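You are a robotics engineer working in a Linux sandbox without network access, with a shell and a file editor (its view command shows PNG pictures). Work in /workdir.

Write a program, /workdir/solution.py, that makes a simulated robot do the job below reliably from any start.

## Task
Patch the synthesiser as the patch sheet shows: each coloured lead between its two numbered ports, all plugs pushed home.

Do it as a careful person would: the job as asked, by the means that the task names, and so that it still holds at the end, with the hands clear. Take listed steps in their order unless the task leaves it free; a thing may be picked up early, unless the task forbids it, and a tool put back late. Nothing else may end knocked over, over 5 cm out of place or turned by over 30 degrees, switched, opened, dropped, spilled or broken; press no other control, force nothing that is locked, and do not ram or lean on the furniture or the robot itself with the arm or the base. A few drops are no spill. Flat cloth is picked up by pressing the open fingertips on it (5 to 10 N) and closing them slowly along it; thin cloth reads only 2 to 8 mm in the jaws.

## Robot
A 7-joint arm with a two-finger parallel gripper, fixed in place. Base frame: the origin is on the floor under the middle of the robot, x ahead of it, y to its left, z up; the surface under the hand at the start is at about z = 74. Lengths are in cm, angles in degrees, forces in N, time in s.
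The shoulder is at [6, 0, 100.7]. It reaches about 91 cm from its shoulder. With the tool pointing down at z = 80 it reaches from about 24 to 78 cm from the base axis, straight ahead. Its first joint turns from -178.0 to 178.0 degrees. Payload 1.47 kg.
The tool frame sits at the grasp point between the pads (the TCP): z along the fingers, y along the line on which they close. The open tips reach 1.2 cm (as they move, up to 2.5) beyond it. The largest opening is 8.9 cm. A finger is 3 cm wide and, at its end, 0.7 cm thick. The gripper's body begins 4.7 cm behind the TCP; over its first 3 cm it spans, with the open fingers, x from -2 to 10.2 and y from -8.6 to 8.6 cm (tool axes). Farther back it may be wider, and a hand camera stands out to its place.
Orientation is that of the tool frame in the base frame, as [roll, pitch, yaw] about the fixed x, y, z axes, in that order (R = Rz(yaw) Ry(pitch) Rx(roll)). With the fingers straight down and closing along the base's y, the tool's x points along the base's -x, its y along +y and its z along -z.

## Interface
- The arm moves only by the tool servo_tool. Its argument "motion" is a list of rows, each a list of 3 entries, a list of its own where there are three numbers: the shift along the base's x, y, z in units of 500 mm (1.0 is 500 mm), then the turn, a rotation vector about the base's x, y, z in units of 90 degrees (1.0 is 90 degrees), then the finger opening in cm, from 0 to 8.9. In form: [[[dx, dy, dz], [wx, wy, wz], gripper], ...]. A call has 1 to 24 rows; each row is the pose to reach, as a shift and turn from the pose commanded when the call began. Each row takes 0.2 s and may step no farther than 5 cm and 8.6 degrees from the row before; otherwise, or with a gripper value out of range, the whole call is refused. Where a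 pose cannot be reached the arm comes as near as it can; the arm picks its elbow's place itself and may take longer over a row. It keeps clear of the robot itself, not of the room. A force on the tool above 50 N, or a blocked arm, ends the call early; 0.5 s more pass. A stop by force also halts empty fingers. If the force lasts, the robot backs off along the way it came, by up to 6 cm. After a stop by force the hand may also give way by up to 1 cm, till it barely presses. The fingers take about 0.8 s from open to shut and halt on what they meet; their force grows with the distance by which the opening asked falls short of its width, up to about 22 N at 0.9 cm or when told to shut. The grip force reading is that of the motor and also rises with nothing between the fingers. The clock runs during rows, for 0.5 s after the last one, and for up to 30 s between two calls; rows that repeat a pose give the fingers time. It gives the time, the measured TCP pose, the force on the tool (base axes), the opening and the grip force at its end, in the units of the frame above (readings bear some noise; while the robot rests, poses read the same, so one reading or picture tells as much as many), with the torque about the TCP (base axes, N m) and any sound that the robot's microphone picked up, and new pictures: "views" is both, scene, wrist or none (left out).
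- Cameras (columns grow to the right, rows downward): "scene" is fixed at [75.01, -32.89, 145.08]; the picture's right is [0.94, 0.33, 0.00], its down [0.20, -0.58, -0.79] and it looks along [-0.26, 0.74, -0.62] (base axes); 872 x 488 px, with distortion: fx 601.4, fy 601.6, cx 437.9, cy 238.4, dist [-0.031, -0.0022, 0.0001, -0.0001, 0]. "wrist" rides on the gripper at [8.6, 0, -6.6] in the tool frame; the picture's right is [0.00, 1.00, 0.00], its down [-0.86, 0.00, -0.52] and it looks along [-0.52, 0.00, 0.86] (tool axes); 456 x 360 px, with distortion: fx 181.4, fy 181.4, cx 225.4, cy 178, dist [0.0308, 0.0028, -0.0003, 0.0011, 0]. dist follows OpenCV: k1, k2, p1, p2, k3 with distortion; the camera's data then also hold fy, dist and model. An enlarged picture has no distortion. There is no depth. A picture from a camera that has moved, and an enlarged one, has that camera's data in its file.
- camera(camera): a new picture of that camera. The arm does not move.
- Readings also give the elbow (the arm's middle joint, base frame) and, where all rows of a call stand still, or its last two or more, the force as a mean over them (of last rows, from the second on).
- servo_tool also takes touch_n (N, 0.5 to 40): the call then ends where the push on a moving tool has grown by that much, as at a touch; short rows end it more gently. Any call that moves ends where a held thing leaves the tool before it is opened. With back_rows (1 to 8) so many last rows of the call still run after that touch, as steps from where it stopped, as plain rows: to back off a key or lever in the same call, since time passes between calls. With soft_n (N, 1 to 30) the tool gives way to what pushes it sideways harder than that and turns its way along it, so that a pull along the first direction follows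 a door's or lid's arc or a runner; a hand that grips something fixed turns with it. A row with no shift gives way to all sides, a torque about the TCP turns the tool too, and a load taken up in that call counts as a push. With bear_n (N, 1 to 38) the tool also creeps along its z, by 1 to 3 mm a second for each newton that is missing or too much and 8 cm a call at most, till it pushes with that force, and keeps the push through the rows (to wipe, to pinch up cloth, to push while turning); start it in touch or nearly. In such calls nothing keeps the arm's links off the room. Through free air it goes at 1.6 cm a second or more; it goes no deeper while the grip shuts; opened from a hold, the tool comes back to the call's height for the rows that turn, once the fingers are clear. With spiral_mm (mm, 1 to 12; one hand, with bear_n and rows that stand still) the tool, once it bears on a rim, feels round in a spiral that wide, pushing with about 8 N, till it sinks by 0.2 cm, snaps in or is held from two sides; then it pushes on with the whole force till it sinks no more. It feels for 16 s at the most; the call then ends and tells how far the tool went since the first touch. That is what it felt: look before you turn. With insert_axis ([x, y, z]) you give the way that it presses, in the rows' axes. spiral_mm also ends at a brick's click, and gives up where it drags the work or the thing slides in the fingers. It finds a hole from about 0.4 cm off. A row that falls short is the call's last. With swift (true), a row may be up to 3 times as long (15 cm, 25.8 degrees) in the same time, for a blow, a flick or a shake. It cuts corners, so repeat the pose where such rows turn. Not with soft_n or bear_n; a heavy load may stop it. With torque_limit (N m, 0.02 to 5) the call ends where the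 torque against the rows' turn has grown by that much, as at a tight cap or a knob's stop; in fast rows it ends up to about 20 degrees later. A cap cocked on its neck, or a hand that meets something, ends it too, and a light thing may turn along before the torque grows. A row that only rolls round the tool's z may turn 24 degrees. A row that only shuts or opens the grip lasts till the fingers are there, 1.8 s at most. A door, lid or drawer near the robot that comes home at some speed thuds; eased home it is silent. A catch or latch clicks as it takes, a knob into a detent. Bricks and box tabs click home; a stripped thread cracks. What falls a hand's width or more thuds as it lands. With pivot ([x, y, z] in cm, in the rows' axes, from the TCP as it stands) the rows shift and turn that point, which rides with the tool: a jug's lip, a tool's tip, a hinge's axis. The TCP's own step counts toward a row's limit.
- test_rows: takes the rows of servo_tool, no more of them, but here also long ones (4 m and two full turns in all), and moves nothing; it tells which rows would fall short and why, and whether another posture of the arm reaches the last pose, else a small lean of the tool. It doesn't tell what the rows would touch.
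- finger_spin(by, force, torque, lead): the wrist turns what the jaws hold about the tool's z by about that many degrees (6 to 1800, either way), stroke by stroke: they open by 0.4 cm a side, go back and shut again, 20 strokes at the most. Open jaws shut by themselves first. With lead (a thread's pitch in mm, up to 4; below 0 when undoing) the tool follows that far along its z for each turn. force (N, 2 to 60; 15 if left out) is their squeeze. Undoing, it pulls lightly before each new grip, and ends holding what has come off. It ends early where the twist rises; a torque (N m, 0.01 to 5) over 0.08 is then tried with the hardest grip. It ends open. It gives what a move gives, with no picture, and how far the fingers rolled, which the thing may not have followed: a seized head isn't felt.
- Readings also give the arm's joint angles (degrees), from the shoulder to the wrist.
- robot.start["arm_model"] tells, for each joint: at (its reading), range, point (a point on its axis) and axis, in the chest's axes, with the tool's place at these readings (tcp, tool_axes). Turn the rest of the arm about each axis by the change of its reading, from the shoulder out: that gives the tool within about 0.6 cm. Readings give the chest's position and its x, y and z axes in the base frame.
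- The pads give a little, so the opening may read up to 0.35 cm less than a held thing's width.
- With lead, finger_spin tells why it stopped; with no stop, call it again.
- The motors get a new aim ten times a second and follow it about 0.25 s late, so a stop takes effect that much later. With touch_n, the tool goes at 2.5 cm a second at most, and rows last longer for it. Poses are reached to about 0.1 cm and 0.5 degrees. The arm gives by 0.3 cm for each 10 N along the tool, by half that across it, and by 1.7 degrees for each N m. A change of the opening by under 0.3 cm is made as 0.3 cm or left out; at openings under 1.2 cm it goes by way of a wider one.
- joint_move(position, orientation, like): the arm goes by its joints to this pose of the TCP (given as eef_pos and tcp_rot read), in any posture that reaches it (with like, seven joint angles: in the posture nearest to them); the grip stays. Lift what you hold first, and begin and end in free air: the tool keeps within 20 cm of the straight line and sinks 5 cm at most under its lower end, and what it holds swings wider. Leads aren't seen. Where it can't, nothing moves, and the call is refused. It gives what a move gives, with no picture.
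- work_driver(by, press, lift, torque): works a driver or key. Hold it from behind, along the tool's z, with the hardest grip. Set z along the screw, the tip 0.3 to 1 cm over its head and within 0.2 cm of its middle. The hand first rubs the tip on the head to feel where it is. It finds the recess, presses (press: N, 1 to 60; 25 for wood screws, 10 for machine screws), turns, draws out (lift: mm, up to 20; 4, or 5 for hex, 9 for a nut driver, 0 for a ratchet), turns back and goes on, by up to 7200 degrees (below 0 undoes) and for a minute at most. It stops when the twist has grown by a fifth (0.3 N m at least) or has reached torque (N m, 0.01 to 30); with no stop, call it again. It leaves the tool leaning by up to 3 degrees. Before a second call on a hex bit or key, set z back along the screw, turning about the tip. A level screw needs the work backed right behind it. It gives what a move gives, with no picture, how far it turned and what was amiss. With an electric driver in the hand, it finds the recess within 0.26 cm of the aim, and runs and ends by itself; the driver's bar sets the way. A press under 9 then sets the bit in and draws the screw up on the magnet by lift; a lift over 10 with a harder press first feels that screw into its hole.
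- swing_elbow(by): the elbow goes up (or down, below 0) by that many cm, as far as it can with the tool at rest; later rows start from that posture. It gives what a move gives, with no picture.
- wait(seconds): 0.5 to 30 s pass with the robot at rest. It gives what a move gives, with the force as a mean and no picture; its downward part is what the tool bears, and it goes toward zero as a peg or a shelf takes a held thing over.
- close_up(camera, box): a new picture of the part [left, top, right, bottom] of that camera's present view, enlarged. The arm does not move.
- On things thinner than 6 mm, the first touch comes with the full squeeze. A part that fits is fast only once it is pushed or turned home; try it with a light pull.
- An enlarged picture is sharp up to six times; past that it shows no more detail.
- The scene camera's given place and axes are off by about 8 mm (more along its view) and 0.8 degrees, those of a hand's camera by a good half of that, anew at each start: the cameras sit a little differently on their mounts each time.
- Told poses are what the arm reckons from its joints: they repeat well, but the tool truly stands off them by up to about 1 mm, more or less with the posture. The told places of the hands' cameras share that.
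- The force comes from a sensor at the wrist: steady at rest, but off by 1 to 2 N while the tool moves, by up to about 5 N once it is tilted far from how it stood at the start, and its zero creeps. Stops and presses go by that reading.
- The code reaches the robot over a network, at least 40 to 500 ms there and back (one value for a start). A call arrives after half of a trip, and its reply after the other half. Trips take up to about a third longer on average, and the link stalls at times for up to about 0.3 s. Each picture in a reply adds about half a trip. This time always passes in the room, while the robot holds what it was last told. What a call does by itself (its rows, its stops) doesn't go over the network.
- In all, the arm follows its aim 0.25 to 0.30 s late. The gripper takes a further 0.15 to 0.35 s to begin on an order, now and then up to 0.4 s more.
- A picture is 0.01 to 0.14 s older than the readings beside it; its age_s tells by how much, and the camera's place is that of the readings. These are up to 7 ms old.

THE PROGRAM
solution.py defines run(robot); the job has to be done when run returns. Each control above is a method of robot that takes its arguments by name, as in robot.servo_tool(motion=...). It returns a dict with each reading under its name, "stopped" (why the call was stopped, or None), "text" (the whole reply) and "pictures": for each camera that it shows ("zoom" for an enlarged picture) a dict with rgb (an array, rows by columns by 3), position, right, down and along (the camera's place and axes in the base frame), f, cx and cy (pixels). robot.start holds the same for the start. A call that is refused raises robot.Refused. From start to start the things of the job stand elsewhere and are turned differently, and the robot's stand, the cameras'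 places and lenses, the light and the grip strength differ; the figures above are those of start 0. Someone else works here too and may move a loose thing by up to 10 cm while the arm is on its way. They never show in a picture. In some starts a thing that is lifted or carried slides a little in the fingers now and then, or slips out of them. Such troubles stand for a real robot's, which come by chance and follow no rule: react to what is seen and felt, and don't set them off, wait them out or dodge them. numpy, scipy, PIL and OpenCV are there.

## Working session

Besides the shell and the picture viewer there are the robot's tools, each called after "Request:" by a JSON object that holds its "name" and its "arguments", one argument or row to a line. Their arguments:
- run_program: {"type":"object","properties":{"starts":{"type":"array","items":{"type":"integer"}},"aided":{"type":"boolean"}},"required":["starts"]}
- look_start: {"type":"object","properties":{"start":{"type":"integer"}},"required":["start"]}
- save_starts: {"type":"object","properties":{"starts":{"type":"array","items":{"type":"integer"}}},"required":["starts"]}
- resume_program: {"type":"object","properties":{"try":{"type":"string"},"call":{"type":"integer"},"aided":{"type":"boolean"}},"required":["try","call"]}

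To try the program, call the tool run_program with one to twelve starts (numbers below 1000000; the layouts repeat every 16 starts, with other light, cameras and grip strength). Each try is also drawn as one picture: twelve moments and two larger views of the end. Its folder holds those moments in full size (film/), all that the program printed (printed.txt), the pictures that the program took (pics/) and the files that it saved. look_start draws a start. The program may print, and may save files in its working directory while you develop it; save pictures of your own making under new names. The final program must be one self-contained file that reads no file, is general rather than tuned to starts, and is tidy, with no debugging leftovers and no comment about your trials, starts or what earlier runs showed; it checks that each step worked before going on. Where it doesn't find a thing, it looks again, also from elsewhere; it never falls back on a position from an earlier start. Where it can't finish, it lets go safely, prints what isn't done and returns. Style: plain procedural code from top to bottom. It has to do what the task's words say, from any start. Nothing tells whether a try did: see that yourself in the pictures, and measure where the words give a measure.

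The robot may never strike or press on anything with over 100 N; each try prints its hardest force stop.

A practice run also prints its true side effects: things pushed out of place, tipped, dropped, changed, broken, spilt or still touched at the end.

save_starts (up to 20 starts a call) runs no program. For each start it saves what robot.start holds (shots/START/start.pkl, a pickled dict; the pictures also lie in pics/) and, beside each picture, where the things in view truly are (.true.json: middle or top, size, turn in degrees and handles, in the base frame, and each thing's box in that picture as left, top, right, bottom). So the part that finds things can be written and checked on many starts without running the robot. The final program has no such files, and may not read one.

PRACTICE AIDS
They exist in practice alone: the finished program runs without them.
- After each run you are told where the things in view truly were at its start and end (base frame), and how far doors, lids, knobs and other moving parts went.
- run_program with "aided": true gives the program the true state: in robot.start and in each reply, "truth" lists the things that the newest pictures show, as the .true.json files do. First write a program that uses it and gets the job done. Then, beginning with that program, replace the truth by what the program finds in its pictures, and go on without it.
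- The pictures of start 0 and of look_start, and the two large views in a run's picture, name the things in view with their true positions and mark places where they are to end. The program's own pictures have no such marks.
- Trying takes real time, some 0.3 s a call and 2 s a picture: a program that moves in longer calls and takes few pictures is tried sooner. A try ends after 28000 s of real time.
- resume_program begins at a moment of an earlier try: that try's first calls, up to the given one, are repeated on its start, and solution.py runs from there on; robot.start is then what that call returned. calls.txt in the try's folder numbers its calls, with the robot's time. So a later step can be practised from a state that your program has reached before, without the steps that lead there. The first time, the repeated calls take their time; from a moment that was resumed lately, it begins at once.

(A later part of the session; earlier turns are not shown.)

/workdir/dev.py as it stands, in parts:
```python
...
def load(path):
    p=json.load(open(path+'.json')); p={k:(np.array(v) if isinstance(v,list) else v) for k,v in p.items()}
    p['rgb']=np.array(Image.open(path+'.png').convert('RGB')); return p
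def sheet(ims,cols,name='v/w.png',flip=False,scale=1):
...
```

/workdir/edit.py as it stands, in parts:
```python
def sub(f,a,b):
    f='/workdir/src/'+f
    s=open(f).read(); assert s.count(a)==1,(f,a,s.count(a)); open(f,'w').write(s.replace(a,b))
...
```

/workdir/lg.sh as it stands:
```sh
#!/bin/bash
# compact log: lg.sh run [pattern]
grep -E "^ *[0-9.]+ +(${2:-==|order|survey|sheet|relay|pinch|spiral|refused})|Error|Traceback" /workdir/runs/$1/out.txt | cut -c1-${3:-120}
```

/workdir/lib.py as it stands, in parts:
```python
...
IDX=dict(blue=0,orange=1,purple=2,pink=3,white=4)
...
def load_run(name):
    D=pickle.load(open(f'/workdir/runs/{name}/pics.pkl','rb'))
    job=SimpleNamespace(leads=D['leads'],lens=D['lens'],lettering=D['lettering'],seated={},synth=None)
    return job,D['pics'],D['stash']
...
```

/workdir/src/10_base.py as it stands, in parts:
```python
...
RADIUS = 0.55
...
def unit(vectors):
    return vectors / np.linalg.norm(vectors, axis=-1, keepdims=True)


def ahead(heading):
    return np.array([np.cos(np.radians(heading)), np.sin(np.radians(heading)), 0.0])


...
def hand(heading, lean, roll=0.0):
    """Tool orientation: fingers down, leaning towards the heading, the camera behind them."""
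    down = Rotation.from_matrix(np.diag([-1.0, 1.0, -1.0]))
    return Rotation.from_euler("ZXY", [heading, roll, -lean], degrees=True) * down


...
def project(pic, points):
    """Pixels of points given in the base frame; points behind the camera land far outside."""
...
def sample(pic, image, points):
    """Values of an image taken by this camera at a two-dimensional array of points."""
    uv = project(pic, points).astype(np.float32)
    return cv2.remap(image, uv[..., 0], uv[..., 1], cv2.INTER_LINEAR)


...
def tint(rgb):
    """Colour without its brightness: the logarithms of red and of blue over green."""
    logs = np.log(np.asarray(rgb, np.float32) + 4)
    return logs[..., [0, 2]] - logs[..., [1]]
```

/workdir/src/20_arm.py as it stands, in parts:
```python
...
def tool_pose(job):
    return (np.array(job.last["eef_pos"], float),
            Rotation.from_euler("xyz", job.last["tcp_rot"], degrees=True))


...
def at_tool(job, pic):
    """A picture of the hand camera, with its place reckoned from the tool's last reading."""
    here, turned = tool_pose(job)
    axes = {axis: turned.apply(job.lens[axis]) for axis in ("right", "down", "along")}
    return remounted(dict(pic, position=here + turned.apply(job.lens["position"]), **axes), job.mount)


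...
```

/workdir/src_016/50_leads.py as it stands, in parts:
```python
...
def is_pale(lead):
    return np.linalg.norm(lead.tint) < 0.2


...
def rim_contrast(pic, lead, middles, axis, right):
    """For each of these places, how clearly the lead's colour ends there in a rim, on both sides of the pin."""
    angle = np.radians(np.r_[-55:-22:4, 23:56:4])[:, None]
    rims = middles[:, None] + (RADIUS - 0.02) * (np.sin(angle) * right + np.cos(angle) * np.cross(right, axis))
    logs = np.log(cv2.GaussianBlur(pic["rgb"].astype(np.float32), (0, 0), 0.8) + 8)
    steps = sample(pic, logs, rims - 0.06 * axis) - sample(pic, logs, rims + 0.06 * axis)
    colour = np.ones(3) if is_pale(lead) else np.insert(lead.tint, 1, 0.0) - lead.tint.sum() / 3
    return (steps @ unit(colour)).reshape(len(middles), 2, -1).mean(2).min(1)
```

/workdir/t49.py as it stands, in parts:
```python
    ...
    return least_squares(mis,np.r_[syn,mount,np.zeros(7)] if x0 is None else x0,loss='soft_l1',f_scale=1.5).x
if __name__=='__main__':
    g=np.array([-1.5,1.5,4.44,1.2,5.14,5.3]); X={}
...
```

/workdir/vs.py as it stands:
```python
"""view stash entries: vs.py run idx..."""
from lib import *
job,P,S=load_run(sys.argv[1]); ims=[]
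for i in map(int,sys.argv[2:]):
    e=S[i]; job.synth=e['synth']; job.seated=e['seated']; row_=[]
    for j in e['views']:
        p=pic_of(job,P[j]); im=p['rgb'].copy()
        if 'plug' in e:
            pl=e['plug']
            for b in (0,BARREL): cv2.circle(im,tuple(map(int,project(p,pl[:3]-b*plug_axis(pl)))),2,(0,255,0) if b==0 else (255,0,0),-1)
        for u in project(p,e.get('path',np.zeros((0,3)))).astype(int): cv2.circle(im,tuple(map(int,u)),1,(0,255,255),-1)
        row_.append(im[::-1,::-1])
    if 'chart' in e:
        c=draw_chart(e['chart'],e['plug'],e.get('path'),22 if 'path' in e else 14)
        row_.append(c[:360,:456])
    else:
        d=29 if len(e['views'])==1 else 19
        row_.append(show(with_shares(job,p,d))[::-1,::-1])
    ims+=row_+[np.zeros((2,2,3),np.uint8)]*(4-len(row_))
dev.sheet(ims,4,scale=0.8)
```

```bash
cd /workdir && awk '$1>=55 && $1<=110' runs/017_start170/out.txt | cut -c1-200
```

```text
  67.8    . #38 [60.1, 29.01, 86.51] [180.0, 3.4, 136.7] [-0.5, -0.3, 0.0] 0.00 j [31 33 -2 89 -3 57 -106]
  69.1    . #39 [60.16, 28.88, 82.73] [-179.9, 2.7, 137.2] [-0.1, -0.1, 0.2] 0.00 j [30 36 -1 91 -2 53 -107]
  71.8    . #40 [60.12, 28.94, 78.28] [179.9, 3.0, 136.7] [-0.3, -0.1, 0.0] 0.00 j [30 40 -1 92 -3 47 -106]
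  73.5    . #41 [60.12, 28.94, 78.29] [179.9, 3.0, 136.7] [-0.3, -0.1, 0.1] 2.09 j [30 40 -1 92 -3 47 -106]
  77.0    . #42 [60.11, 29.0, 76.99] [179.9, 3.0, 136.7] [-0.4, -0.3, 0.7] 2.09 j [31 41 -3 92 -2 46 -106] stopped in row 13: the force on the tool changed by as much as was asked; the commanded pose 
  78.1    . #43 [60.1, 29.01, 77.09] [179.9, 3.0, 136.7] [-0.3, -0.1, 0.2] 2.09 j [31 41 -3 93 -2 46 -106]
  78.1 depth 0.45 entry [0.0, -0.0, 0.0]
  80.2    . #44 [60.11, 29.01, 77.09] [179.9, 3.0, 136.7] [-0.3, -0.2, 0.1] 1.07 j [31 41 -3 93 -2 46 -106]
  80.2 width 1.07
  80.2 grip 1.07 77.09 [-1.97, 0.0, 2.24] 3.00
  80.2    pic 15 held_view
  80.2 nose [-1.97, 0.0, 2.24] 0.04 0.31 -0.03
  83.5    . #46 [60.1, 28.96, 82.36] [179.9, 3.0, 136.7] [-0.3, -0.1, 0.1] 1.07 j [31 36 -2 92 -2 52 -106]
  83.5 haul True 0.22
  89.8    . #47 [59.56, 15.2, 82.26] [179.9, 3.2, 143.8] [-0.4, 0.1, 0.0] 1.07 j [18 25 -2 109 -2 44 -125]
  89.8 haul True 0.41
  91.8    . #48 [59.61, 15.24, 79.65] [-179.8, 2.8, 143.8] [-0.4, 0.0, 0.2] 1.07 j [18 28 -2 109 -2 41 -125]
  91.8 haul True 0.32
  92.9    . #49 [59.61, 15.25, 79.67] [-179.8, 2.8, 143.8] [-0.4, 0.1, 0.2] 1.07 j [18 28 -2 109 -2 41 -125]
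  92.9    pic 16 held_view
  92.9 nose [-1.97, 0.0, 2.24] 0.04 0.11 0.00
  92.9 refit [-0.01, -0.02, 0.03]
  95.1    . #51 [59.58, 15.29, 82.31] [-179.8, 2.9, 143.8] [-0.4, 0.1, 0.0] 1.07 j [20 26 -4 108 -1 45 -126]
 101.5    . #52 [60.11, 28.99, 82.24] [179.8, 3.0, 136.6] [-0.3, -0.1, -0.1] 1.07 j [30 36 -1 92 -3 52 -106]
 104.8    . #53 [60.1, 28.97, 77.18] [179.8, 3.0, 136.6] [-0.4, -0.1, 0.0] 1.07 j [30 41 -1 93 -3 46 -106]
 107.0    . #54 [60.11, 28.98, 77.18] [179.8, 3.0, 136.6] [-0.3, 0.0, 0.0] 2.09 j [30 41 -1 93 -3 46 -106]
 108.3    . #55 [60.04, 28.99, 86.45] [179.8, 3.0, 136.6] [-0.1, 0.1, -0.2] 2.09 j [31 32 -2 90 -2 57 -106]
 108.3 == pink 9 slid in the fingers
```

```bash
cd /workdir && cat dev.py | head -40; ./lg.sh 017_start170 'nose|   pic [0-9]+ held|== ' 100 | paste - - - - - | cut -c1-330 | sed 's/  */ /g'; cat > t60.py <<'E'
from lib import *
job,P,S=load_run(sys.argv[1])
ims=[P[int(i)]['pic']['rgb'][::-1,::-1] for i in sys.argv[2:]]
dev.sheet(ims,4,scale=0.8)
E
python3 t60.py 017_start170 15 16 21 22 52 53 59 60
```

```text
import pickle, json, numpy as np, cv2
from PIL import Image
from scipy.spatial.transform import Rotation as Rot
def axes(p): return np.array([p['right'],p['down'],p['along']],float)
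def proj(p,X):
    X=np.asarray(X,float)
    q=(X-np.asarray(p['position']))@axes(p).T
    x=q[...,0]/q[...,2]; y=q[...,1]/q[...,2]
    if p.get('dist') is not None:
        k1,k2,p1,p2,k3=p['dist']; r2=x*x+y*y
        s=1+r2*(k1+r2*(k2+r2*k3))
        x,y=x*s+2*p1*x*y+p2*(r2+2*x*x), y*s+p1*(r2+2*y*y)+2*p2*x*y
    return np.stack([p['cx']+p['f']*x,p['cy']+p.get('fy',p['f'])*y],-1)
def ray(p,uv):
    uv=np.asarray(uv,float).reshape(-1,1,2)
    K=np.array([[p['f'],0,p['cx']],[0,p.get('fy',p['f']),p['cy']],[0,0,1]])
    n=cv2.undistortPoints(uv,K,np.asarray(p['dist'],float) if p.get('dist') is not None else None).reshape(-1,2)
    d=np.c_[n,np.ones(len(n))]@axes(p)
    return d/np.linalg.norm(d,axis=1,keepdims=True)
def tri(ps,uvs):
    A=np.zeros((3,3));b=np.zeros(3)
    for p,uv in zip(ps,uvs):
        d=ray(p,uv)[0]; M=np.eye(3)-np.outer(d,d); A+=M;b+=M@p['position']
    return np.linalg.solve(A,b)
def onz(p,uv,z):
    d=ray(p,uv); return np.asarray(p['position'])+d*((z-p['position'][2])/d[:,2])[:,None]
def load(path):
    p=json.load(open(path+'.json')); p={k:(np.array(v) if isinstance(v,list) else v) for k,v in p.items()}
    p['rgb']=np.array(Image.open(path+'.png').convert('RGB')); return p
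def sheet(ims,cols,name='v/w.png',flip=False,scale=1):
    ims=[np.ascontiguousarray(i[::-1,::-1] if flip else i) for i in ims]
    ims=[cv2.cvtColor(i,cv2.COLOR_GRAY2RGB) if i.ndim==2 else i for i in ims]
    h=max(i.shape[0] for i in ims); w=max(i.shape[1] for i in ims)
    rows=-(-len(ims)//cols); out=np.zeros((rows*h,cols*w,3),np.uint8)
    for k,i in enumerate(ims): out[k//cols*h:k//cols*h+i.shape[0],k%cols*w:k%cols*w+i.shape[1]]=i
    if scale!=1: out=cv2.resize(out,None,fx=scale,fy=scale,interpolation=cv2.INTER_AREA if scale<1 else cv2.INTER_CUBIC)
    Image.fromarray(out).save(name)
 80.2 pic 15 held_view	 80.2 nose [-1.97, 0.0, 2.24] 0.04 0.31 -0.03	 92.9 pic 16 held_view	 92.9 nose [-1.97, 0.0, 2.24] 0.04 0.11 0.00	 108.3 == pink 9 slid in the fingers
 155.5 pic 21 held_view	 155.5 nose [-1.88, 0.0, 2.4] 0.02 0.32 0.00	 168.1 pic 22 held_view	 168.1 nose [-1.88, 0.0, 2.4] -0.34 0.07 -0.24	 183.3 == pink 9 slid in the fingers
 226.7 == pink 9 no clean grip	 285.1 == pink 9 drawn clear	 332.1 pic 38 held_view	 332.1 nose [-1.92, 0.0, 2.28] 0.10 0.96 -0.03	 345.6 pic 39 held_view
 345.6 nose [-1.92, 0.0, 2.28] 0.12 0.68 -0.03	 383.9 == blue 2 None	 428.1 pic 45 held_view	 428.1 nose [-1.96, 0.0, 2.25] 0.12 0.74 0.00	 439.6 pic 46 held_view
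 439.6 nose [-1.96, 0.0, 2.25] 0.10 0.67 0.00	 477.5 == blue 5 None	 523.7 pic 52 held_view	 523.7 nose [-1.87, 0.0, 2.27] 0.08 0.58 0.00	 540.8 pic 53 held_view
 540.8 nose [-1.87, 0.0, 2.27] -0.18 0.20 -0.21	 575.9 == orange 4 None	 614.4 pic 59 held_view	 614.4 nose [-1.83, 0.0, 2.46] 0.36 0.51 -0.03	 627.8 pic 60 held_view
 627.8 nose [-1.83, 0.0, 2.46] -0.02 0.17 -0.21	 664.2 == orange 8 None	 712.6 pic 66 held_view	 712.6 nose [-1.99, 0.0, 2.16] -0.04 0.54 0.00	 724.0 pic 67 held_view
 724.0 nose [-1.99, 0.0, 2.16] -0.04 1.22 -0.03	 756.1 == white 11 None	 797.8 pic 73 held_view	 797.8 nose [-1.89, 0.0, 2.22] 0.02 0.14 0.06	 810.8 pic 74 held_view
 810.8 nose [-1.89, 0.0, 2.22] 0.14 1.22 -0.03	 846.9 == white 10 None	 886.5 == purple 6 no clean grip	 944.2 == purple 6 drawn clear	 984.9 pic 91 held_view
 984.9 nose [-1.94, 0.0, 2.25] 0.06 0.64 -0.03	1000.2 pic 92 held_view	1000.2 nose [-1.94, 0.0, 2.25] 0.08 0.54 -0.03	1036.0 == purple 6 None	1074.1 pic 98 held_view
1074.1 nose [-1.9, 0.0, 2.23] 0.04 0.50 -0.03	1095.1 pic 99 held_view	1095.1 nose [-1.9, 0.0, 2.23] 0.06 0.56 0.00	1126.9 == purple 12 None	1182.8 == pink 7 no clean grip
1241.6 == pink 7 drawn clear	1282.5 == pink 7 no clean grip	1339.6 == pink 7 drawn clear	1378.1 pic 130 held_view	1378.1 nose [-1.92, 0.0, 2.24] 0.10 0.21 -0.03
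1393.2 pic 131 held_view	1393.2 nose [-1.92, 0.0, 2.24] 0.12 0.10 0.03	1410.7 == pink 7 slid in the fingers	1450.1 pic 136 held_view	1450.1 nose [-1.94, 0.0, 2.36] 0.04 0.29 -0.03
1465.1 pic 137 held_view	1465.1 nose [-1.94, 0.0, 2.36] 0.12 0.08 0.00	1483.1 == pink 7 slid in the fingers	1523.4 == pink 7 no clean grip	1581.1 == pink 7 drawn clear
1629.3 == pink 7 no clean grip	1686.1 == pink 7 drawn clear	1726.5 pic 164 held_view	1726.5 nose [-1.93, 0.0, 2.17] 0.08 0.32 -0.03	1741.9 pic 165 held_view
1741.9 nose [-1.93, 0.0, 2.17] 0.12 0.10 0.03	1759.8 == pink 7 slid in the fingers	1772.7 == pink 7 not seen	1807.3 == pink 7 not seen	1842.4 == pink 7 not seen
1875.5 == pink 7 not seen	1909.3 == pink 7 not seen			
```

View /workdir/v/w.png

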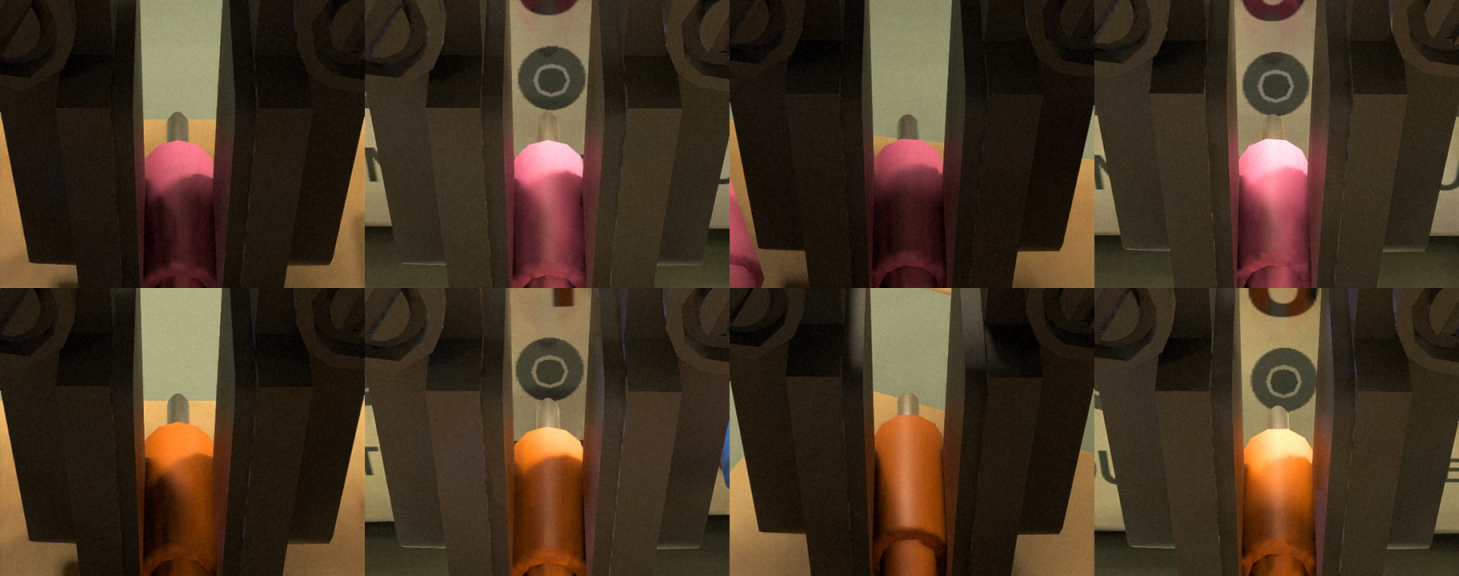

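```bash
cd /workdir && ls runs | tr '\n' ' '; du -sh runs; cat > t61.py <<'E'
from lib import *
import re,os
out=[]
for d in sorted(glob.glob('/workdir/runs/01[2-7]_start*')):
    name=os.path.basename(d)
    if not os.path.exists(d+'/pics.pkl'): continue
    try: job,P,S=load_run(name)
    except Exception as e: print(name,e); continue
    if job.leads is None: continue
    lines=open(d+'/out.txt').read().split('\n')
    names={(3, 7): "orange", (9, 10): "white", (1, 4): "blue", (6, 8): "pink", (5, 11): "purple"}
    col=None;tilt=None;first=None
    for i,l in enumerate(lines):
        m=re.match(r' *[\d.]+ close (\w+)',l)
        if m: col=m.group(1)
        m=re.match(r' *[\d.]+ grip \S+ \S+ (\[.*\]) (\S+)',l)
        if m: tilt=float(m.group(2)); first=True
        m=re.match(r' *[\d.]+ +pic (\d+) held_view',l)
        if m:
            n=re.match(r' *[\d.]+ nose (\[.*\]) (\S+) (\S+) (\S+)',lines[i+1])
            if not n: continue
            e=P[int(m.group(1))]
            k=[j for j,L in enumerate(job.leads) if names[tuple(L.ports)]==col][0]
            lens={a:b for a,b in job.lens.items() if a!='rgb'}
            out.append(dict(run=name,idx=int(m.group(1)),pic=e['pic'],mount=e['mount'],pos=e['pos'],rot=e['rot'],lead=job.leads[k],col=col,tilt=tilt,first=first,nose=np.array(eval(n.group(1))),shift=float(n.group(2)),c=float(n.group(3)),aside=float(n.group(4)),lens=lens,synth=e['synth']))
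            first=False
print(len(out)); pickle.dump(out,open('held2.pkl','wb'))
for col in IDX:
    for f in (True,False):
        c=np.array([o['c'] for o in out if o['col']==col and o['first']==f]); print(col,f,len(c),np.sort(c)[:10],np.median(c))
E
python3 t61.py
```

```text
002_start0 003_start0 003_start1 003_start2 003_start3 003_start4 003_start5 003_start6 003_start7 004_start10 004_start11 004_start12 004_start13 004_start14 004_start15 004_start8 004_start9 005_start0 006_start0 007_start0 008_start0 008_start10 008_start3 008_start8 009_start0 009_start10 009_start3 009_start8 010_start0 010_start10 010_start3 010_start8 011_start17 011_start31 012_start17 012_start31 013_start18 013_start20 013_start21 013_start22 013_start23 013_start25 013_start27 013_start28 013_start29 013_start30 013_start33 013_start47 014_start17 014_start26 014_start30 014_start47 015_start26 015_start30 015_start42 015_start46 016_start160 016_start161 016_start162 016_start163 016_start164 016_start165 016_start166 016_start167 016_start168 016_start169 016_start171 016_start175 017_start161 017_start170 017_start172 017_start173 017_start174 5.0G	runs
767
blue True 78 [0.03 0.59 0.66 0.74 0.75 0.77 0.84 0.9  0.9  0.93] 1.01
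blue False 77 [0.67 0.68 0.69 0.73 0.75 0.75 0.75 0.76 0.77 0.77] 0.83
orange True 76 [0.04 0.18 0.25 0.27 0.28 0.43 0.47 0.51 0.52 0.54] 0.7
orange False 72 [0.17 0.18 0.2  0.29 0.3  0.32 0.39 0.44 0.49 0.51] 0.73
purple True 81 [0.01 0.02 0.04 0.06 0.06 0.12 0.16 0.33 0.35 0.39] 0.68
purple False 71 [0.46 0.48 0.49 0.54 0.54 0.54 0.55 0.55 0.56 0.56] 0.62
pink True 81 [0.02 0.03 0.12 0.14 0.18 0.2  0.21 0.24 0.26 0.29] 0.32
pink False 76 [0.07 0.08 0.1  0.1  0.11 0.19 0.2  0.21 0.22 0.23] 0.36
white True 81 [0.05 0.07 0.09 0.09 0.14 0.14 0.23 0.31 0.31 0.35] 0.66
white False 74 [1.22 1.22 1.22 1.27 1.34 1.34 1.41 1.43 1.45 1.46] 1.78
```

```bash
cd /workdir && cat > t62.py <<'E'
from lib import *
H=pickle.load(open('held2.pkl','rb'))
note=lambda *a:None
def setup(o):
    lens=dict(o['lens']); 
    job=SimpleNamespace(last=dict(eef_pos=o['pos'],tcp_rot=o['rot']),lens=lens,mount=o['mount'],leads=[o['lead']])
    pic=at_tool(job,o['pic'])
    return job,pic,hand(0.0,o['tilt']).inv().apply(ahead(0.0))
def best(o,fn):
    job,pic,axis=setup(o); nose=o['nose']
    here, turned = tool_pose(job)
    right = np.array([0.0, -1.0, 0.0])
    shifts, asides = np.mgrid[-0.6:1.31:0.02, -0.24:0.25:0.03].reshape(2, -1, 1)
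    mid=here + turned.apply(nose + shifts * axis + asides * right)
    contrast = fn(pic, o['lead'], mid,turned.apply(axis), turned.apply(right))
    b = np.argmax(contrast / (1 + (shifts[:, 0] / 0.7) ** 2))
    angle = np.radians(np.r_[-55:-22:4, 23:56:4])[:, None]
    r=turned.apply(right); a=turned.apply(axis)
    rim=mid[b]+(RADIUS - 0.02) * (np.sin(angle) * r + np.cos(angle) * np.cross(r, a))
    return shifts[b,0],asides[b,0],contrast[b],project(pic,rim)
def draw(o,*rims):
    im=o['pic']['rgb'].copy()
    for rim,c in zip(rims,((0,255,0),(0,255,255))):
        for u in rim[::2].round().astype(int): cv2.circle(im,tuple(map(int,u)),1,c,-1)
    im=np.ascontiguousarray(im[::-1,::-1][40:330,128:328])
    return im
if __name__=='__main__':
    R=[best(o,rim_contrast) for o in H]; pickle.dump(R,open('held2_old.pkl','wb'))
    idx=sorted(range(len(H)),key=lambda i:R[i][2])[:40]; ims=[]
    for i in idx:
        im=draw(H[i],R[i][3]); cv2.putText(im,'%d %s %.2f %.2f'%(i,'AB'[not H[i]['first']],R[i][2],R[i][0]),(2,14),0,0.5,(255,255,0),1); ims.append(im)
    dev.sheet(ims,10,scale=0.8)
E
python3 t62.py
```

```text
(no output)
```

View /workdir/v/w.png

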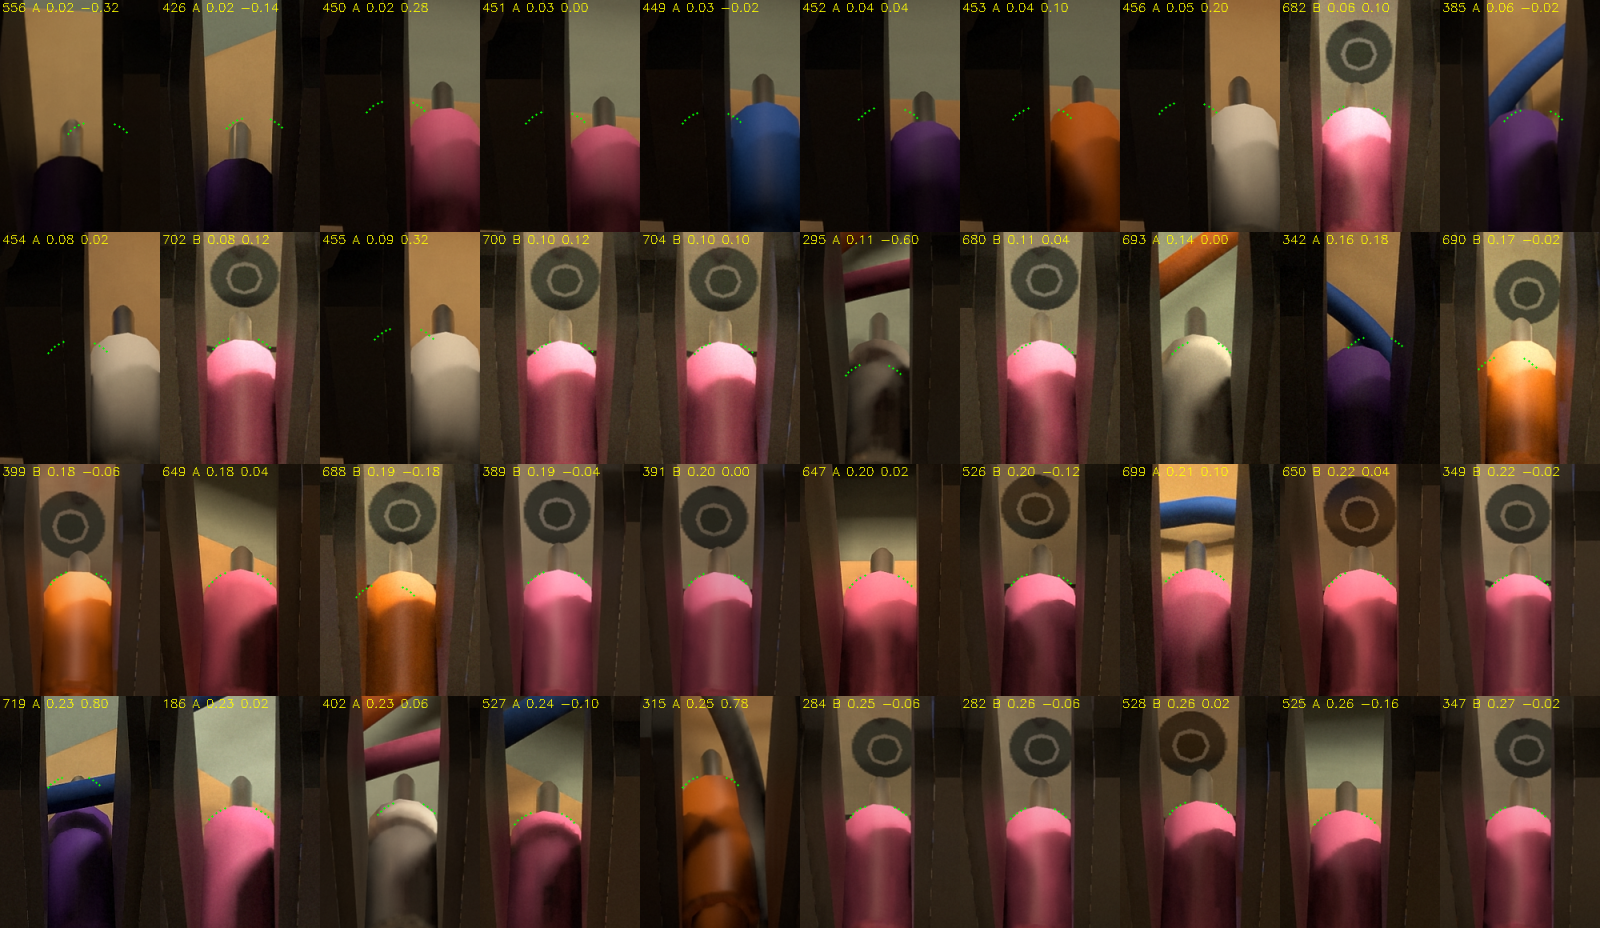

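```bash
cd /workdir && cat > t63.py <<'E'
from t62 import *
def new(pic, lead, middles, axis, right):
    angle = np.radians(np.r_[-55:-22:4, 23:56:4])[:, None]
    rims = middles[:, None] + (RADIUS - 0.02) * (np.sin(angle) * right + np.cos(angle) * np.cross(right, axis))
    rgb = cv2.GaussianBlur(pic["rgb"].astype(np.float32), (0, 0), 0.8) + 8
    inside, outside = sample(pic, rgb, rims - 0.06 * axis), sample(pic, rgb, rims + 0.06 * axis)
    colour = np.ones(3) if is_pale(lead) else np.insert(lead.tint, 1, 0.0) - lead.tint.sum() / 3
    glare = np.clip((inside.max(2, keepdims=True) - 210) / 40, 0, 1)
    return (np.log(inside / outside) * (unit(colour) + glare / 3)).sum(2).reshape(len(middles), 2, -1).mean(2).min(1)
R=pickle.load(open('held2_old.pkl','rb'))
N=[best(o,new) for o in H]
d=np.array([[n[0]-r[0],n[1]-r[1]] for n,r in zip(N,R)])
print('differ',(np.abs(d).max(1)>0.045).sum())
ok=[i for i in range(len(H)) if H[i]['run']!='016_start161']
for col in IDX:
    for f in (True,False):
        c=np.array([N[i][2] for i in ok if H[i]['col']==col and H[i]['first']==f]); print(col,f,len(c),np.sort(c)[:10],np.median(c))
idx=sorted(ok,key=lambda i:-np.abs(d[i]).max())[:20]+sorted(ok,key=lambda i:N[i][2])[:20]; ims=[]
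for i in idx:
    im=draw(H[i],R[i][3],N[i][3]); cv2.putText(im,'%d %s %.2f %.2f %.2f'%(i,'AB'[not H[i]['first']],N[i][2],N[i][0],np.abs(d[i]).max()),(2,14),0,0.45,(255,255,0),1); ims.append(im)
dev.sheet(ims,10,scale=0.8)
# agreement of second view with first
e=[(N[i][0]-N[i-1][0],R[i][0]-R[i-1][0],N[i][1]-N[i-1][1],R[i][1]-R[i-1][1]) for i in ok if not H[i]['first']]
e=np.array(e); print(np.percentile(np.abs(e),[50,90,97,100],axis=0))
E
python3 t63.py
```

```text
differ 7
blue True 77 [0.48 0.53 0.53 0.72 0.74 0.75 0.81 0.84 0.86 0.89] 0.9897122
blue False 77 [0.61 0.62 0.64 0.69 0.73 0.74 0.74 0.74 0.75 0.75] 0.81596136
orange True 75 [0.22 0.25 0.28 0.28 0.28 0.31 0.33 0.38 0.42 0.45] 0.6130216
orange False 72 [0.38 0.59 0.67 0.67 0.68 0.69 0.7  0.7  0.7  0.71] 0.8585458
purple True 80 [0.02 0.02 0.06 0.16 0.23 0.28 0.33 0.34 0.35 0.38] 0.67075616
purple False 71 [0.42 0.47 0.49 0.52 0.52 0.53 0.54 0.54 0.55 0.55] 0.6052162
pink True 79 [0.28 0.28 0.29 0.29 0.29 0.29 0.3  0.3  0.3  0.31] 0.32871172
pink False 76 [0.36 0.36 0.37 0.37 0.37 0.37 0.38 0.38 0.38 0.38] 0.5675775
white True 78 [0.11 0.14 0.23 0.37 0.38 0.44 0.47 0.49 0.49 0.5 ] 0.7277449786984606
white False 74 [1.27 1.41 1.46 1.56 1.61 1.65 1.67 1.68 1.68 1.69] 2.1691973026400104
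[[0.02 0.02 0.   0.  ]
 [0.04 0.04 0.03 0.03]
 [0.08 0.1  0.03 0.03]
 [0.36 0.4  0.27 0.27]]
```

View /workdir/v/w.png

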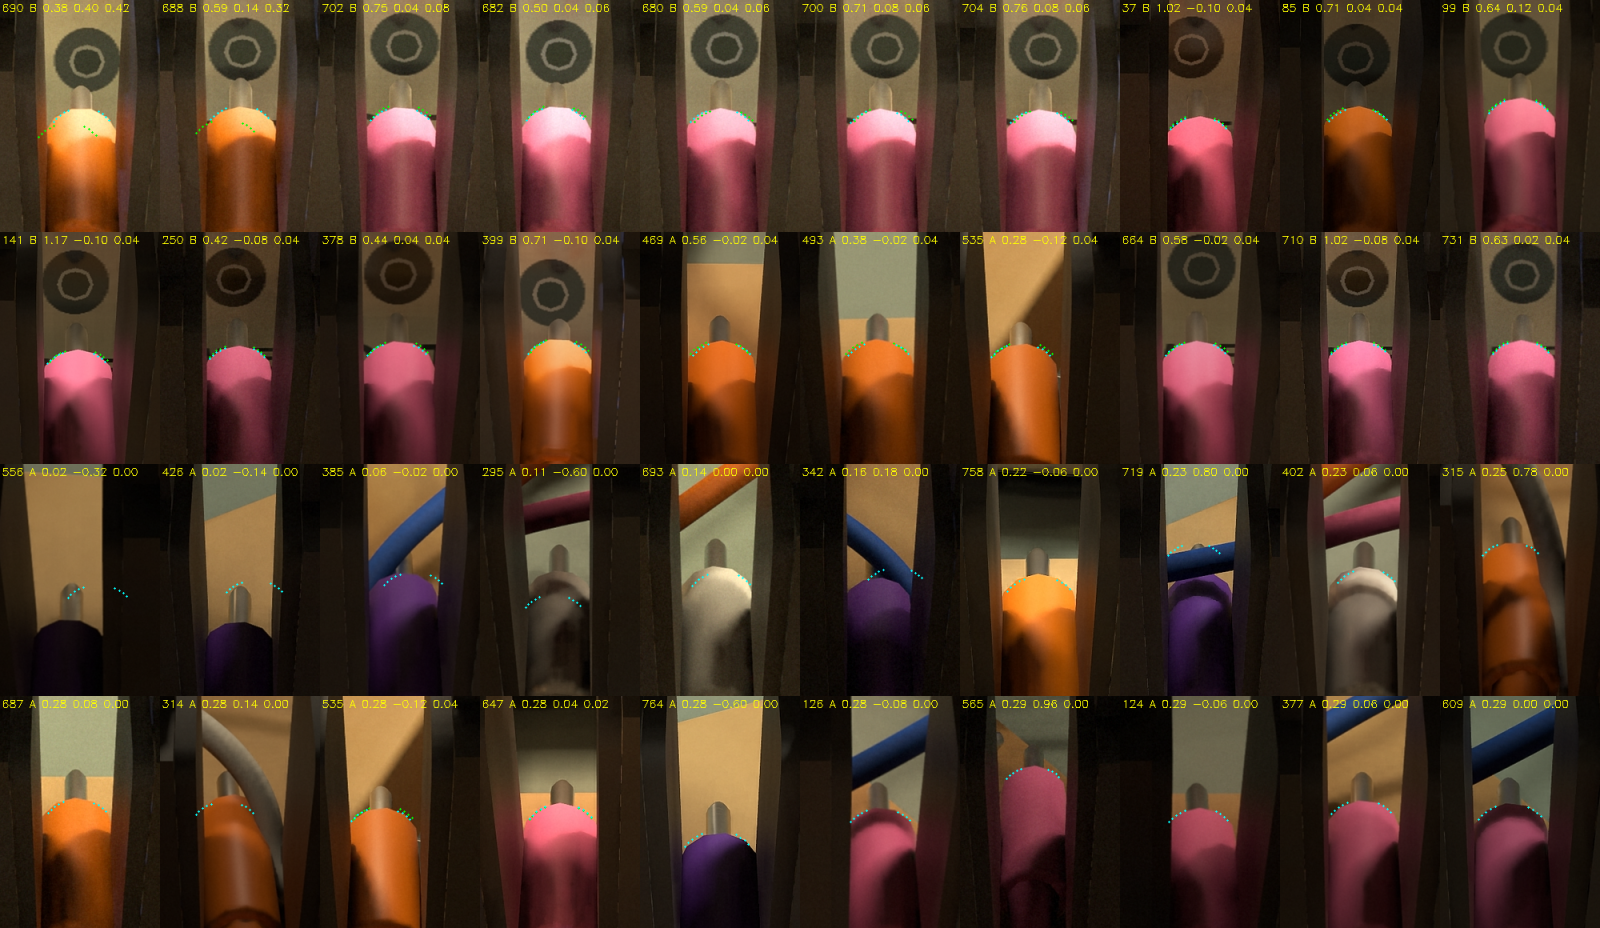

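```bash
cd /workdir && cat > /tmp/e.py <<'E'
from edit import *
sub('src/50_leads.py','''    """For each of these places, how clearly the lead's colour ends there in a rim, on both sides of the pin."""''','''    """For each of these places, how clearly the lead's colour ends there in a rim, on both sides of the pin.

    Where glare washes the colour out, the step in brightness counts too."""''')
sub('src/50_leads.py','''    logs = np.log(cv2.GaussianBlur(pic["rgb"].astype(np.float32), (0, 0), 0.8) + 8)
    steps = sample(pic, logs, rims - 0.06 * axis) - sample(pic, logs, rims + 0.06 * axis)
    colour = np.ones(3) if is_pale(lead) else np.insert(lead.tint, 1, 0.0) - lead.tint.sum() / 3
    return (steps @ unit(colour)).reshape(len(middles), 2, -1).mean(2).min(1)
''','''    rgb = cv2.GaussianBlur(pic["rgb"].astype(np.float32), (0, 0), 0.8)
    inside, outside = sample(pic, rgb, rims - 0.06 * axis), sample(pic, rgb, rims + 0.06 * axis)
    steps, glare = np.log((inside + 8) / (outside + 8)), np.clip((inside.max(2) - 200) / 40, 0, 1)
    colour = np.ones(3) if is_pale(lead) else np.insert(lead.tint, 1, 0.0) - lead.tint.sum() / 3
    return (steps @ unit(colour) + glare * steps.mean(2).clip(0)).reshape(len(middles), 2, -1).mean(2).min(1)
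''')
E
cat edit.py; cp -r src src_017; PYTHONPATH=. python3 /tmp/e.py; sed -i 's/N=\[best(o,new) for o in H\]/N=[best(o,rim_contrast) for o in H]/' t63.py; python3 t63.py; awk '$1>=1160' runs/017_start170/out.txt | grep -E 'stash|==|close|depth|width' | cut -c1-220
```

```text
def sub(f,a,b):
    f='/workdir/src/'+f
    s=open(f).read(); assert s.count(a)==1,(f,a,s.count(a)); open(f,'w').write(s.replace(a,b))
def between(f,a,b,new):
    """replace from a up to (not including) b; b None = end of file"""
    f='/workdir/src/'+f
    s=open(f).read(); assert s.count(a)==1,(f,a,s.count(a)); i=s.index(a); j=len(s) if b is None else s.index(b,i+1)
    open(f,'w').write(s[:i]+new+s[j:])
differ 0
blue True 77 [0.48 0.54 0.54 0.72 0.74 0.75 0.84 0.87 0.89 0.9 ] 0.9911894
blue False 77 [0.61 0.62 0.64 0.66 0.69 0.69 0.73 0.74 0.74 0.74] 0.80550814
orange True 75 [0.25 0.27 0.28 0.42 0.47 0.5  0.52 0.54 0.54 0.55] 0.6249452
orange False 72 [0.17 0.18 0.19 0.29 0.3  0.32 0.4  0.44 0.47 0.5 ] 0.69037366
purple True 80 [0.02 0.02 0.06 0.16 0.23 0.29 0.33 0.34 0.35 0.38] 0.6718869
purple False 71 [0.42 0.46 0.49 0.51 0.52 0.52 0.53 0.53 0.54 0.54] 0.5988199
pink True 79 [0.18 0.2  0.21 0.23 0.24 0.26 0.28 0.29 0.29 0.29] 0.31283838
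pink False 76 [0.06 0.08 0.1  0.1  0.11 0.19 0.2  0.2  0.22 0.22] 0.3434161
white True 78 [0.11 0.14 0.23 0.37 0.38 0.43 0.44 0.47 0.49 0.49] 0.6662393247232652
white False 74 [1.22 1.22 1.22 1.27 1.33 1.36 1.41 1.43 1.43 1.46] 1.7726207952982964
[[0.02 0.02 0.   0.  ]
 [0.04 0.04 0.03 0.03]
 [0.1  0.1  0.03 0.03]
 [0.4  0.4  0.27 0.27]]
1179.9 depth -0.59 entry [0.09, 0.23, -0.0]
1182.8 == pink 7 no clean grip
1189.5    pic 109 close_looks
1191.7    pic 110 close_looks
1194.0    pic 111 close_looks
1194.0 close pink 7 [[1.09 0.76] [0.94 0.78] [0.86 0.77] [0.84 0.63] [0.70 0.54] [0.70 0.74]] | t -9.4 s 12.9 z 75.06 h 14 p 1 | t -10.7 s 13.3 z 75.05 h 13 p 1
1194.0    stash 18 grasp [109 110 111]
1210.9    pic 112 close_looks
1213.1    pic 113 close_looks
1215.3    pic 114 close_looks
1215.3    stash 19 pull [112 113 114]
1229.2 depth 0.53 entry [0.0, -0.0, 0.0]
1231.1 width 0.29
1241.6 == pink 7 drawn clear
1248.8    pic 116 close_looks
1250.9    pic 117 close_looks
1253.2    pic 118 close_looks
1253.2 close pink 7 [[1.24 1.00] [1.23 0.96] [0.94 0.98] [0.86 0.53] [0.81 0.52] [0.78 0.94]] | t -11.5 s 18.7 z 75.02 h 16 p -0 | t -8.9 s 15.2 z 75.03 h 14 p 0
1253.2    stash 20 grasp [116 117 118]
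1279.7 depth -0.16 entry [0.94, -0.35, 0.0]
1282.5 == pink 7 no clean grip
1289.3    pic 120 close_looks
1291.5    pic 121 close_looks
1293.6    pic 122 close_looks
1293.6 close pink 7 [[1.25 0.99] [1.22 0.96] [0.88 0.97] [0.85 0.53] [0.84 1.00] [0.81 0.52]] | t -11.5 s 18.6 z 75.02 h 16 p 1 | t -9.0 s 15.1 z 75.01 h 14 p 1
1293.6    stash 21 grasp [120 121 122]
1310.2    pic 123 close_looks
1312.5    pic 124 close_looks
1314.6    pic 125 close_looks
1314.6    stash 22 pull [123 124 125]
1328.2 depth 0.51 entry [0.0, -0.0, 0.0]
1330.2 width 0.29
1339.6 == pink 7 drawn clear
1346.5    pic 127 close_looks
1348.7    pic 128 close_looks
1351.0    pic 129 close_looks
1351.0 close pink 7 [[1.29 1.00] [1.26 1.00] [0.95 0.99] [0.88 0.55] [0.87 0.99] [0.81 0.53]] | t -11.5 s 19.1 z 74.97 h 20 p 0 | t -7.9 s 20.0 z 74.97 h 17 p 0
1351.0    stash 23 grasp [127 128 129]
1376.0 depth 0.44 entry [0.0, -0.0, 0.0]
1378.1 width 1.07
1410.7 == pink 7 slid in the fingers
1417.5    pic 133 close_looks
1419.7    pic 134 close_looks
1421.9    pic 135 close_looks
1421.9 close pink 7 [[1.29 1.00] [1.29 0.99] [0.91 0.98] [0.89 0.99] [0.85 0.54] [0.81 0.55]] | t -10.9 s 20.4 z 75.04 h 35 p 0 | t -8.0 s 19.9 z 75.03 h 24 p 0
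1421.9    stash 24 grasp [133 134 135]
1448.0 depth 0.32 entry [-0.05, -0.25, 0.0]
1450.1 width 1.07
1483.1 == pink 7 slid in the fingers
1490.4    pic 139 close_looks
1492.6    pic 140 close_looks
1494.8    pic 141 close_looks
1494.8 close pink 7 [[1.15 0.92] [1.14 0.74] [0.99 0.70] [0.97 0.58] [0.86 0.56] [0.77 0.82]] | t -11.8 s 20.9 z 75.30 h 70 p 6 | t -9.1 s 19.7 z 75.15 h 38 p 1
1494.8    stash 25 grasp [139 140 141]
1520.5 depth -0.31 entry [0.0, 0.0, 0.0]
1523.4 == pink 7 no clean grip
1530.9    pic 143 close_looks
1533.1    pic 144 close_looks
1535.3    pic 145 close_looks
1535.3 close pink 7 [[1.14 0.73] [1.14 0.92] [0.99 0.60] [0.98 0.69] [0.85 0.55] [0.78 0.83]] | t -9.1 s 19.7 z 75.17 h 38 p 0 | t -11.8 s 21.0 z 75.27 h 71 p 6
1535.3    stash 26 grasp [143 144 145]
1551.9    pic 146 close_looks
1554.2    pic 147 close_looks
1556.5    pic 148 close_looks
1556.5    stash 27 pull [146 147 148]
1570.2 depth 0.68 entry [0.0, 0.0, 0.0]
1572.1 width 0.32
1581.1 == pink 7 drawn clear
1592.3    pic 150 close_looks
1594.5    pic 151 close_looks
1596.8    pic 152 close_looks
1596.8 close pink 7 [[1.07 0.43] [1.02 0.43] [0.94 0.51] [0.88 0.68] [0.75 0.62] [0.68 0.59]] | t -6.0 s 25.6 z 75.25 h 78 p 8
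1596.8    stash 28 grasp [150 151 152]
1624.0 depth 0.46 entry [0.0, 0.0, 0.0]
1626.1 width 0.32
1629.3 == pink 7 no clean grip
1641.1    pic 154 close_looks
1643.3    pic 155 close_looks
1645.5    pic 156 close_looks
1645.5 close pink 7 [[1.11 0.95] [1.06 0.95] [0.78 0.32] [0.72 0.60] [0.71 0.52] [0.66 0.26]] | t -9.6 s 25.2 z 75.02 h 81 p 0 | t -8.5 s 23.4 z 74.97 h 67 p 0
1645.5    stash 29 grasp [154 155 156]
1658.0    pic 157 close_looks
1660.3    pic 158 close_looks
1662.5    pic 159 close_looks
1662.5    stash 30 pull [157 158 159]
1674.6 depth 0.15 entry [0.0, 0.0, 0.0]
1676.5 width 0.35
1686.1 == pink 7 drawn clear
1693.2    pic 161 close_looks
1695.4    pic 162 close_looks
1697.6    pic 163 close_looks
1697.6 close pink 7 [[1.29 0.99] [1.26 0.99] [0.99 0.98] [0.96 0.98] [0.84 0.56] [0.77 0.51]] | t -6.9 s 25.7 z 75.05 h 73 p 0 | t -4.4 s 23.9 z 75.04 h 68 p 0
1697.6    stash 31 grasp [161 162 163]
1724.3 depth 0.50 entry [0.14, -0.21, 0.0]
1726.5 width 1.07
1759.8 == pink 7 slid in the fingers
1768.2    pic 167 close_looks
1770.5    pic 168 close_looks
1772.7    pic 169 close_looks
1772.7 close pink 7 [[1.01 0.55] [0.97 0.61] [0.87 0.30] [0.71 0.51] [0.68 0.35] [0.67 0.59]]
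1772.7    stash 32 lost [167 168 169]
1772.7 == pink 7 not seen
1788.5    stash 33 none [170]
1802.9    pic 174 close_looks
1805.1    pic 175 close_looks
1807.3    pic 176 close_looks
1807.3 close pink 7 [[0.96 0.46] [0.94 0.63] [0.81 0.44] [0.80 0.53] [0.78 0.50] [0.71 0.64]]
1807.3    stash 34 lost [174 175 176]
1807.3 == pink 7 not seen
1822.8    stash 35 none [177]
1838.0    pic 181 close_looks
1840.1    pic 182 close_looks
1842.4    pic 183 close_looks
1842.4 close pink 7 [[1.00 0.52] [0.96 0.31] [0.81 0.60] [0.69 0.35] [0.68 0.51] [0.67 0.47]]
1842.4    stash 36 lost [181 182 183]
1842.4 == pink 7 not seen
1856.3    stash 37 none [184]
1871.1    pic 188 close_looks
1873.3    pic 189 close_looks
1875.5    pic 190 close_looks
1875.5 close pink 7 [[1.01 0.52] [0.97 0.50] [0.81 0.32] [0.71 0.51] [0.67 0.37] [0.64 0.53]]
1875.5    stash 38 lost [188 189 190]
1875.5 == pink 7 not seen
1890.2    stash 39 none [191]
1904.9    pic 195 close_looks
1907.1    pic 196 close_looks
1909.3    pic 197 close_looks
1909.3 close pink 7 [[1.01 0.55] [0.96 0.61] [0.82 0.29] [0.71 0.51] [0.67 0.35] [0.66 0.58]]
1909.3    stash 40 lost [195 196 197]
1909.3 == pink 7 not seenTraceback (most recent call last):
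  File "/tmp/e.py", line 2, in <module>
    sub('src/50_leads.py','''    """For each of these places, how clearly the lead's colour ends there in a rim, on both sides of the pin."""''','''    """For each of these places, how clearly the lead's colour ends there in a rim, on both sides of the pin.
    ~~~^^^^^^^^^^^^^^^^^^^^^^^^^^^^^^^^^^^^^^^^^^^^^^^^^^^^^^^^^^^^^^^^^^^^^^^^^^^^^^^^^^^^^^^^^^^^^^^^^^^^^^^^^^^^^^^^^^^^^^^^^^^^^^^^^^^^^^^^^^^^^^^^^^^^^^^^^^^^^^^^^^^^^^^^^^^^^^^^^^^^^^^^^^^^^^^^^^^^^^^^^^^^^^^^^^^^^^^^^^^^^^^^^^^^^^^^^^^^^^^^^^^^^^^^^^
    
    
        Where glare washes the colour out, the step in brightness counts too."""''')
        ^^^^^^^^^^^^^^^^^^^^^^^^^^^^^^^^^^^^^^^^^^^^^^^^^^^^^^^^^^^^^^^^^^^^^^^^^^^^
  File "/workdir/edit.py", line 3, in sub
    s=open(f).read(); assert s.count(a)==1,(f,a,s.count(a)); open(f,'w').write(s.replace(a,b))
      ~~~~^^^
FileNotFoundError: [Errno 2] No such file or directory: '/workdir/src/src/50_leads.py'
```

```bash
cd /workdir && sed -i "s#'src/#'#" /tmp/e.py && PYTHONPATH=. python3 /tmp/e.py && python3 t63.py && python3 vs.py 017_start170 32 34 28 25
```

```text
differ 7
blue True 77 [0.48 0.53 0.53 0.72 0.74 0.75 0.84 0.86 0.89 0.89] 0.99020576
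blue False 77 [0.61 0.62 0.64 0.69 0.73 0.74 0.74 0.74 0.75 0.75] 0.81596136
orange True 75 [0.25 0.28 0.29 0.42 0.47 0.5  0.54 0.54 0.55 0.55] 0.6328137
orange False 72 [0.38 0.59 0.67 0.67 0.68 0.69 0.7  0.71 0.71 0.71] 0.86838686
purple True 80 [0.02 0.02 0.06 0.16 0.23 0.28 0.33 0.34 0.35 0.38] 0.67075616
purple False 71 [0.42 0.47 0.49 0.52 0.52 0.53 0.54 0.54 0.55 0.55] 0.6052162
pink True 79 [0.28 0.28 0.29 0.29 0.29 0.29 0.3  0.3  0.3  0.31] 0.32914272
pink False 76 [0.36 0.37 0.37 0.37 0.38 0.38 0.38 0.38 0.38 0.39] 0.5822298
white True 78 [0.11 0.14 0.23 0.37 0.38 0.44 0.47 0.49 0.49 0.5 ] 0.7358805736037979
white False 74 [1.27 1.41 1.46 1.59 1.61 1.65 1.68 1.69 1.69 1.7 ] 2.207264751374175
[[0.02 0.02 0.   0.  ]
 [0.04 0.04 0.03 0.03]
 [0.08 0.1  0.03 0.03]
 [0.36 0.4  0.27 0.27]]
```

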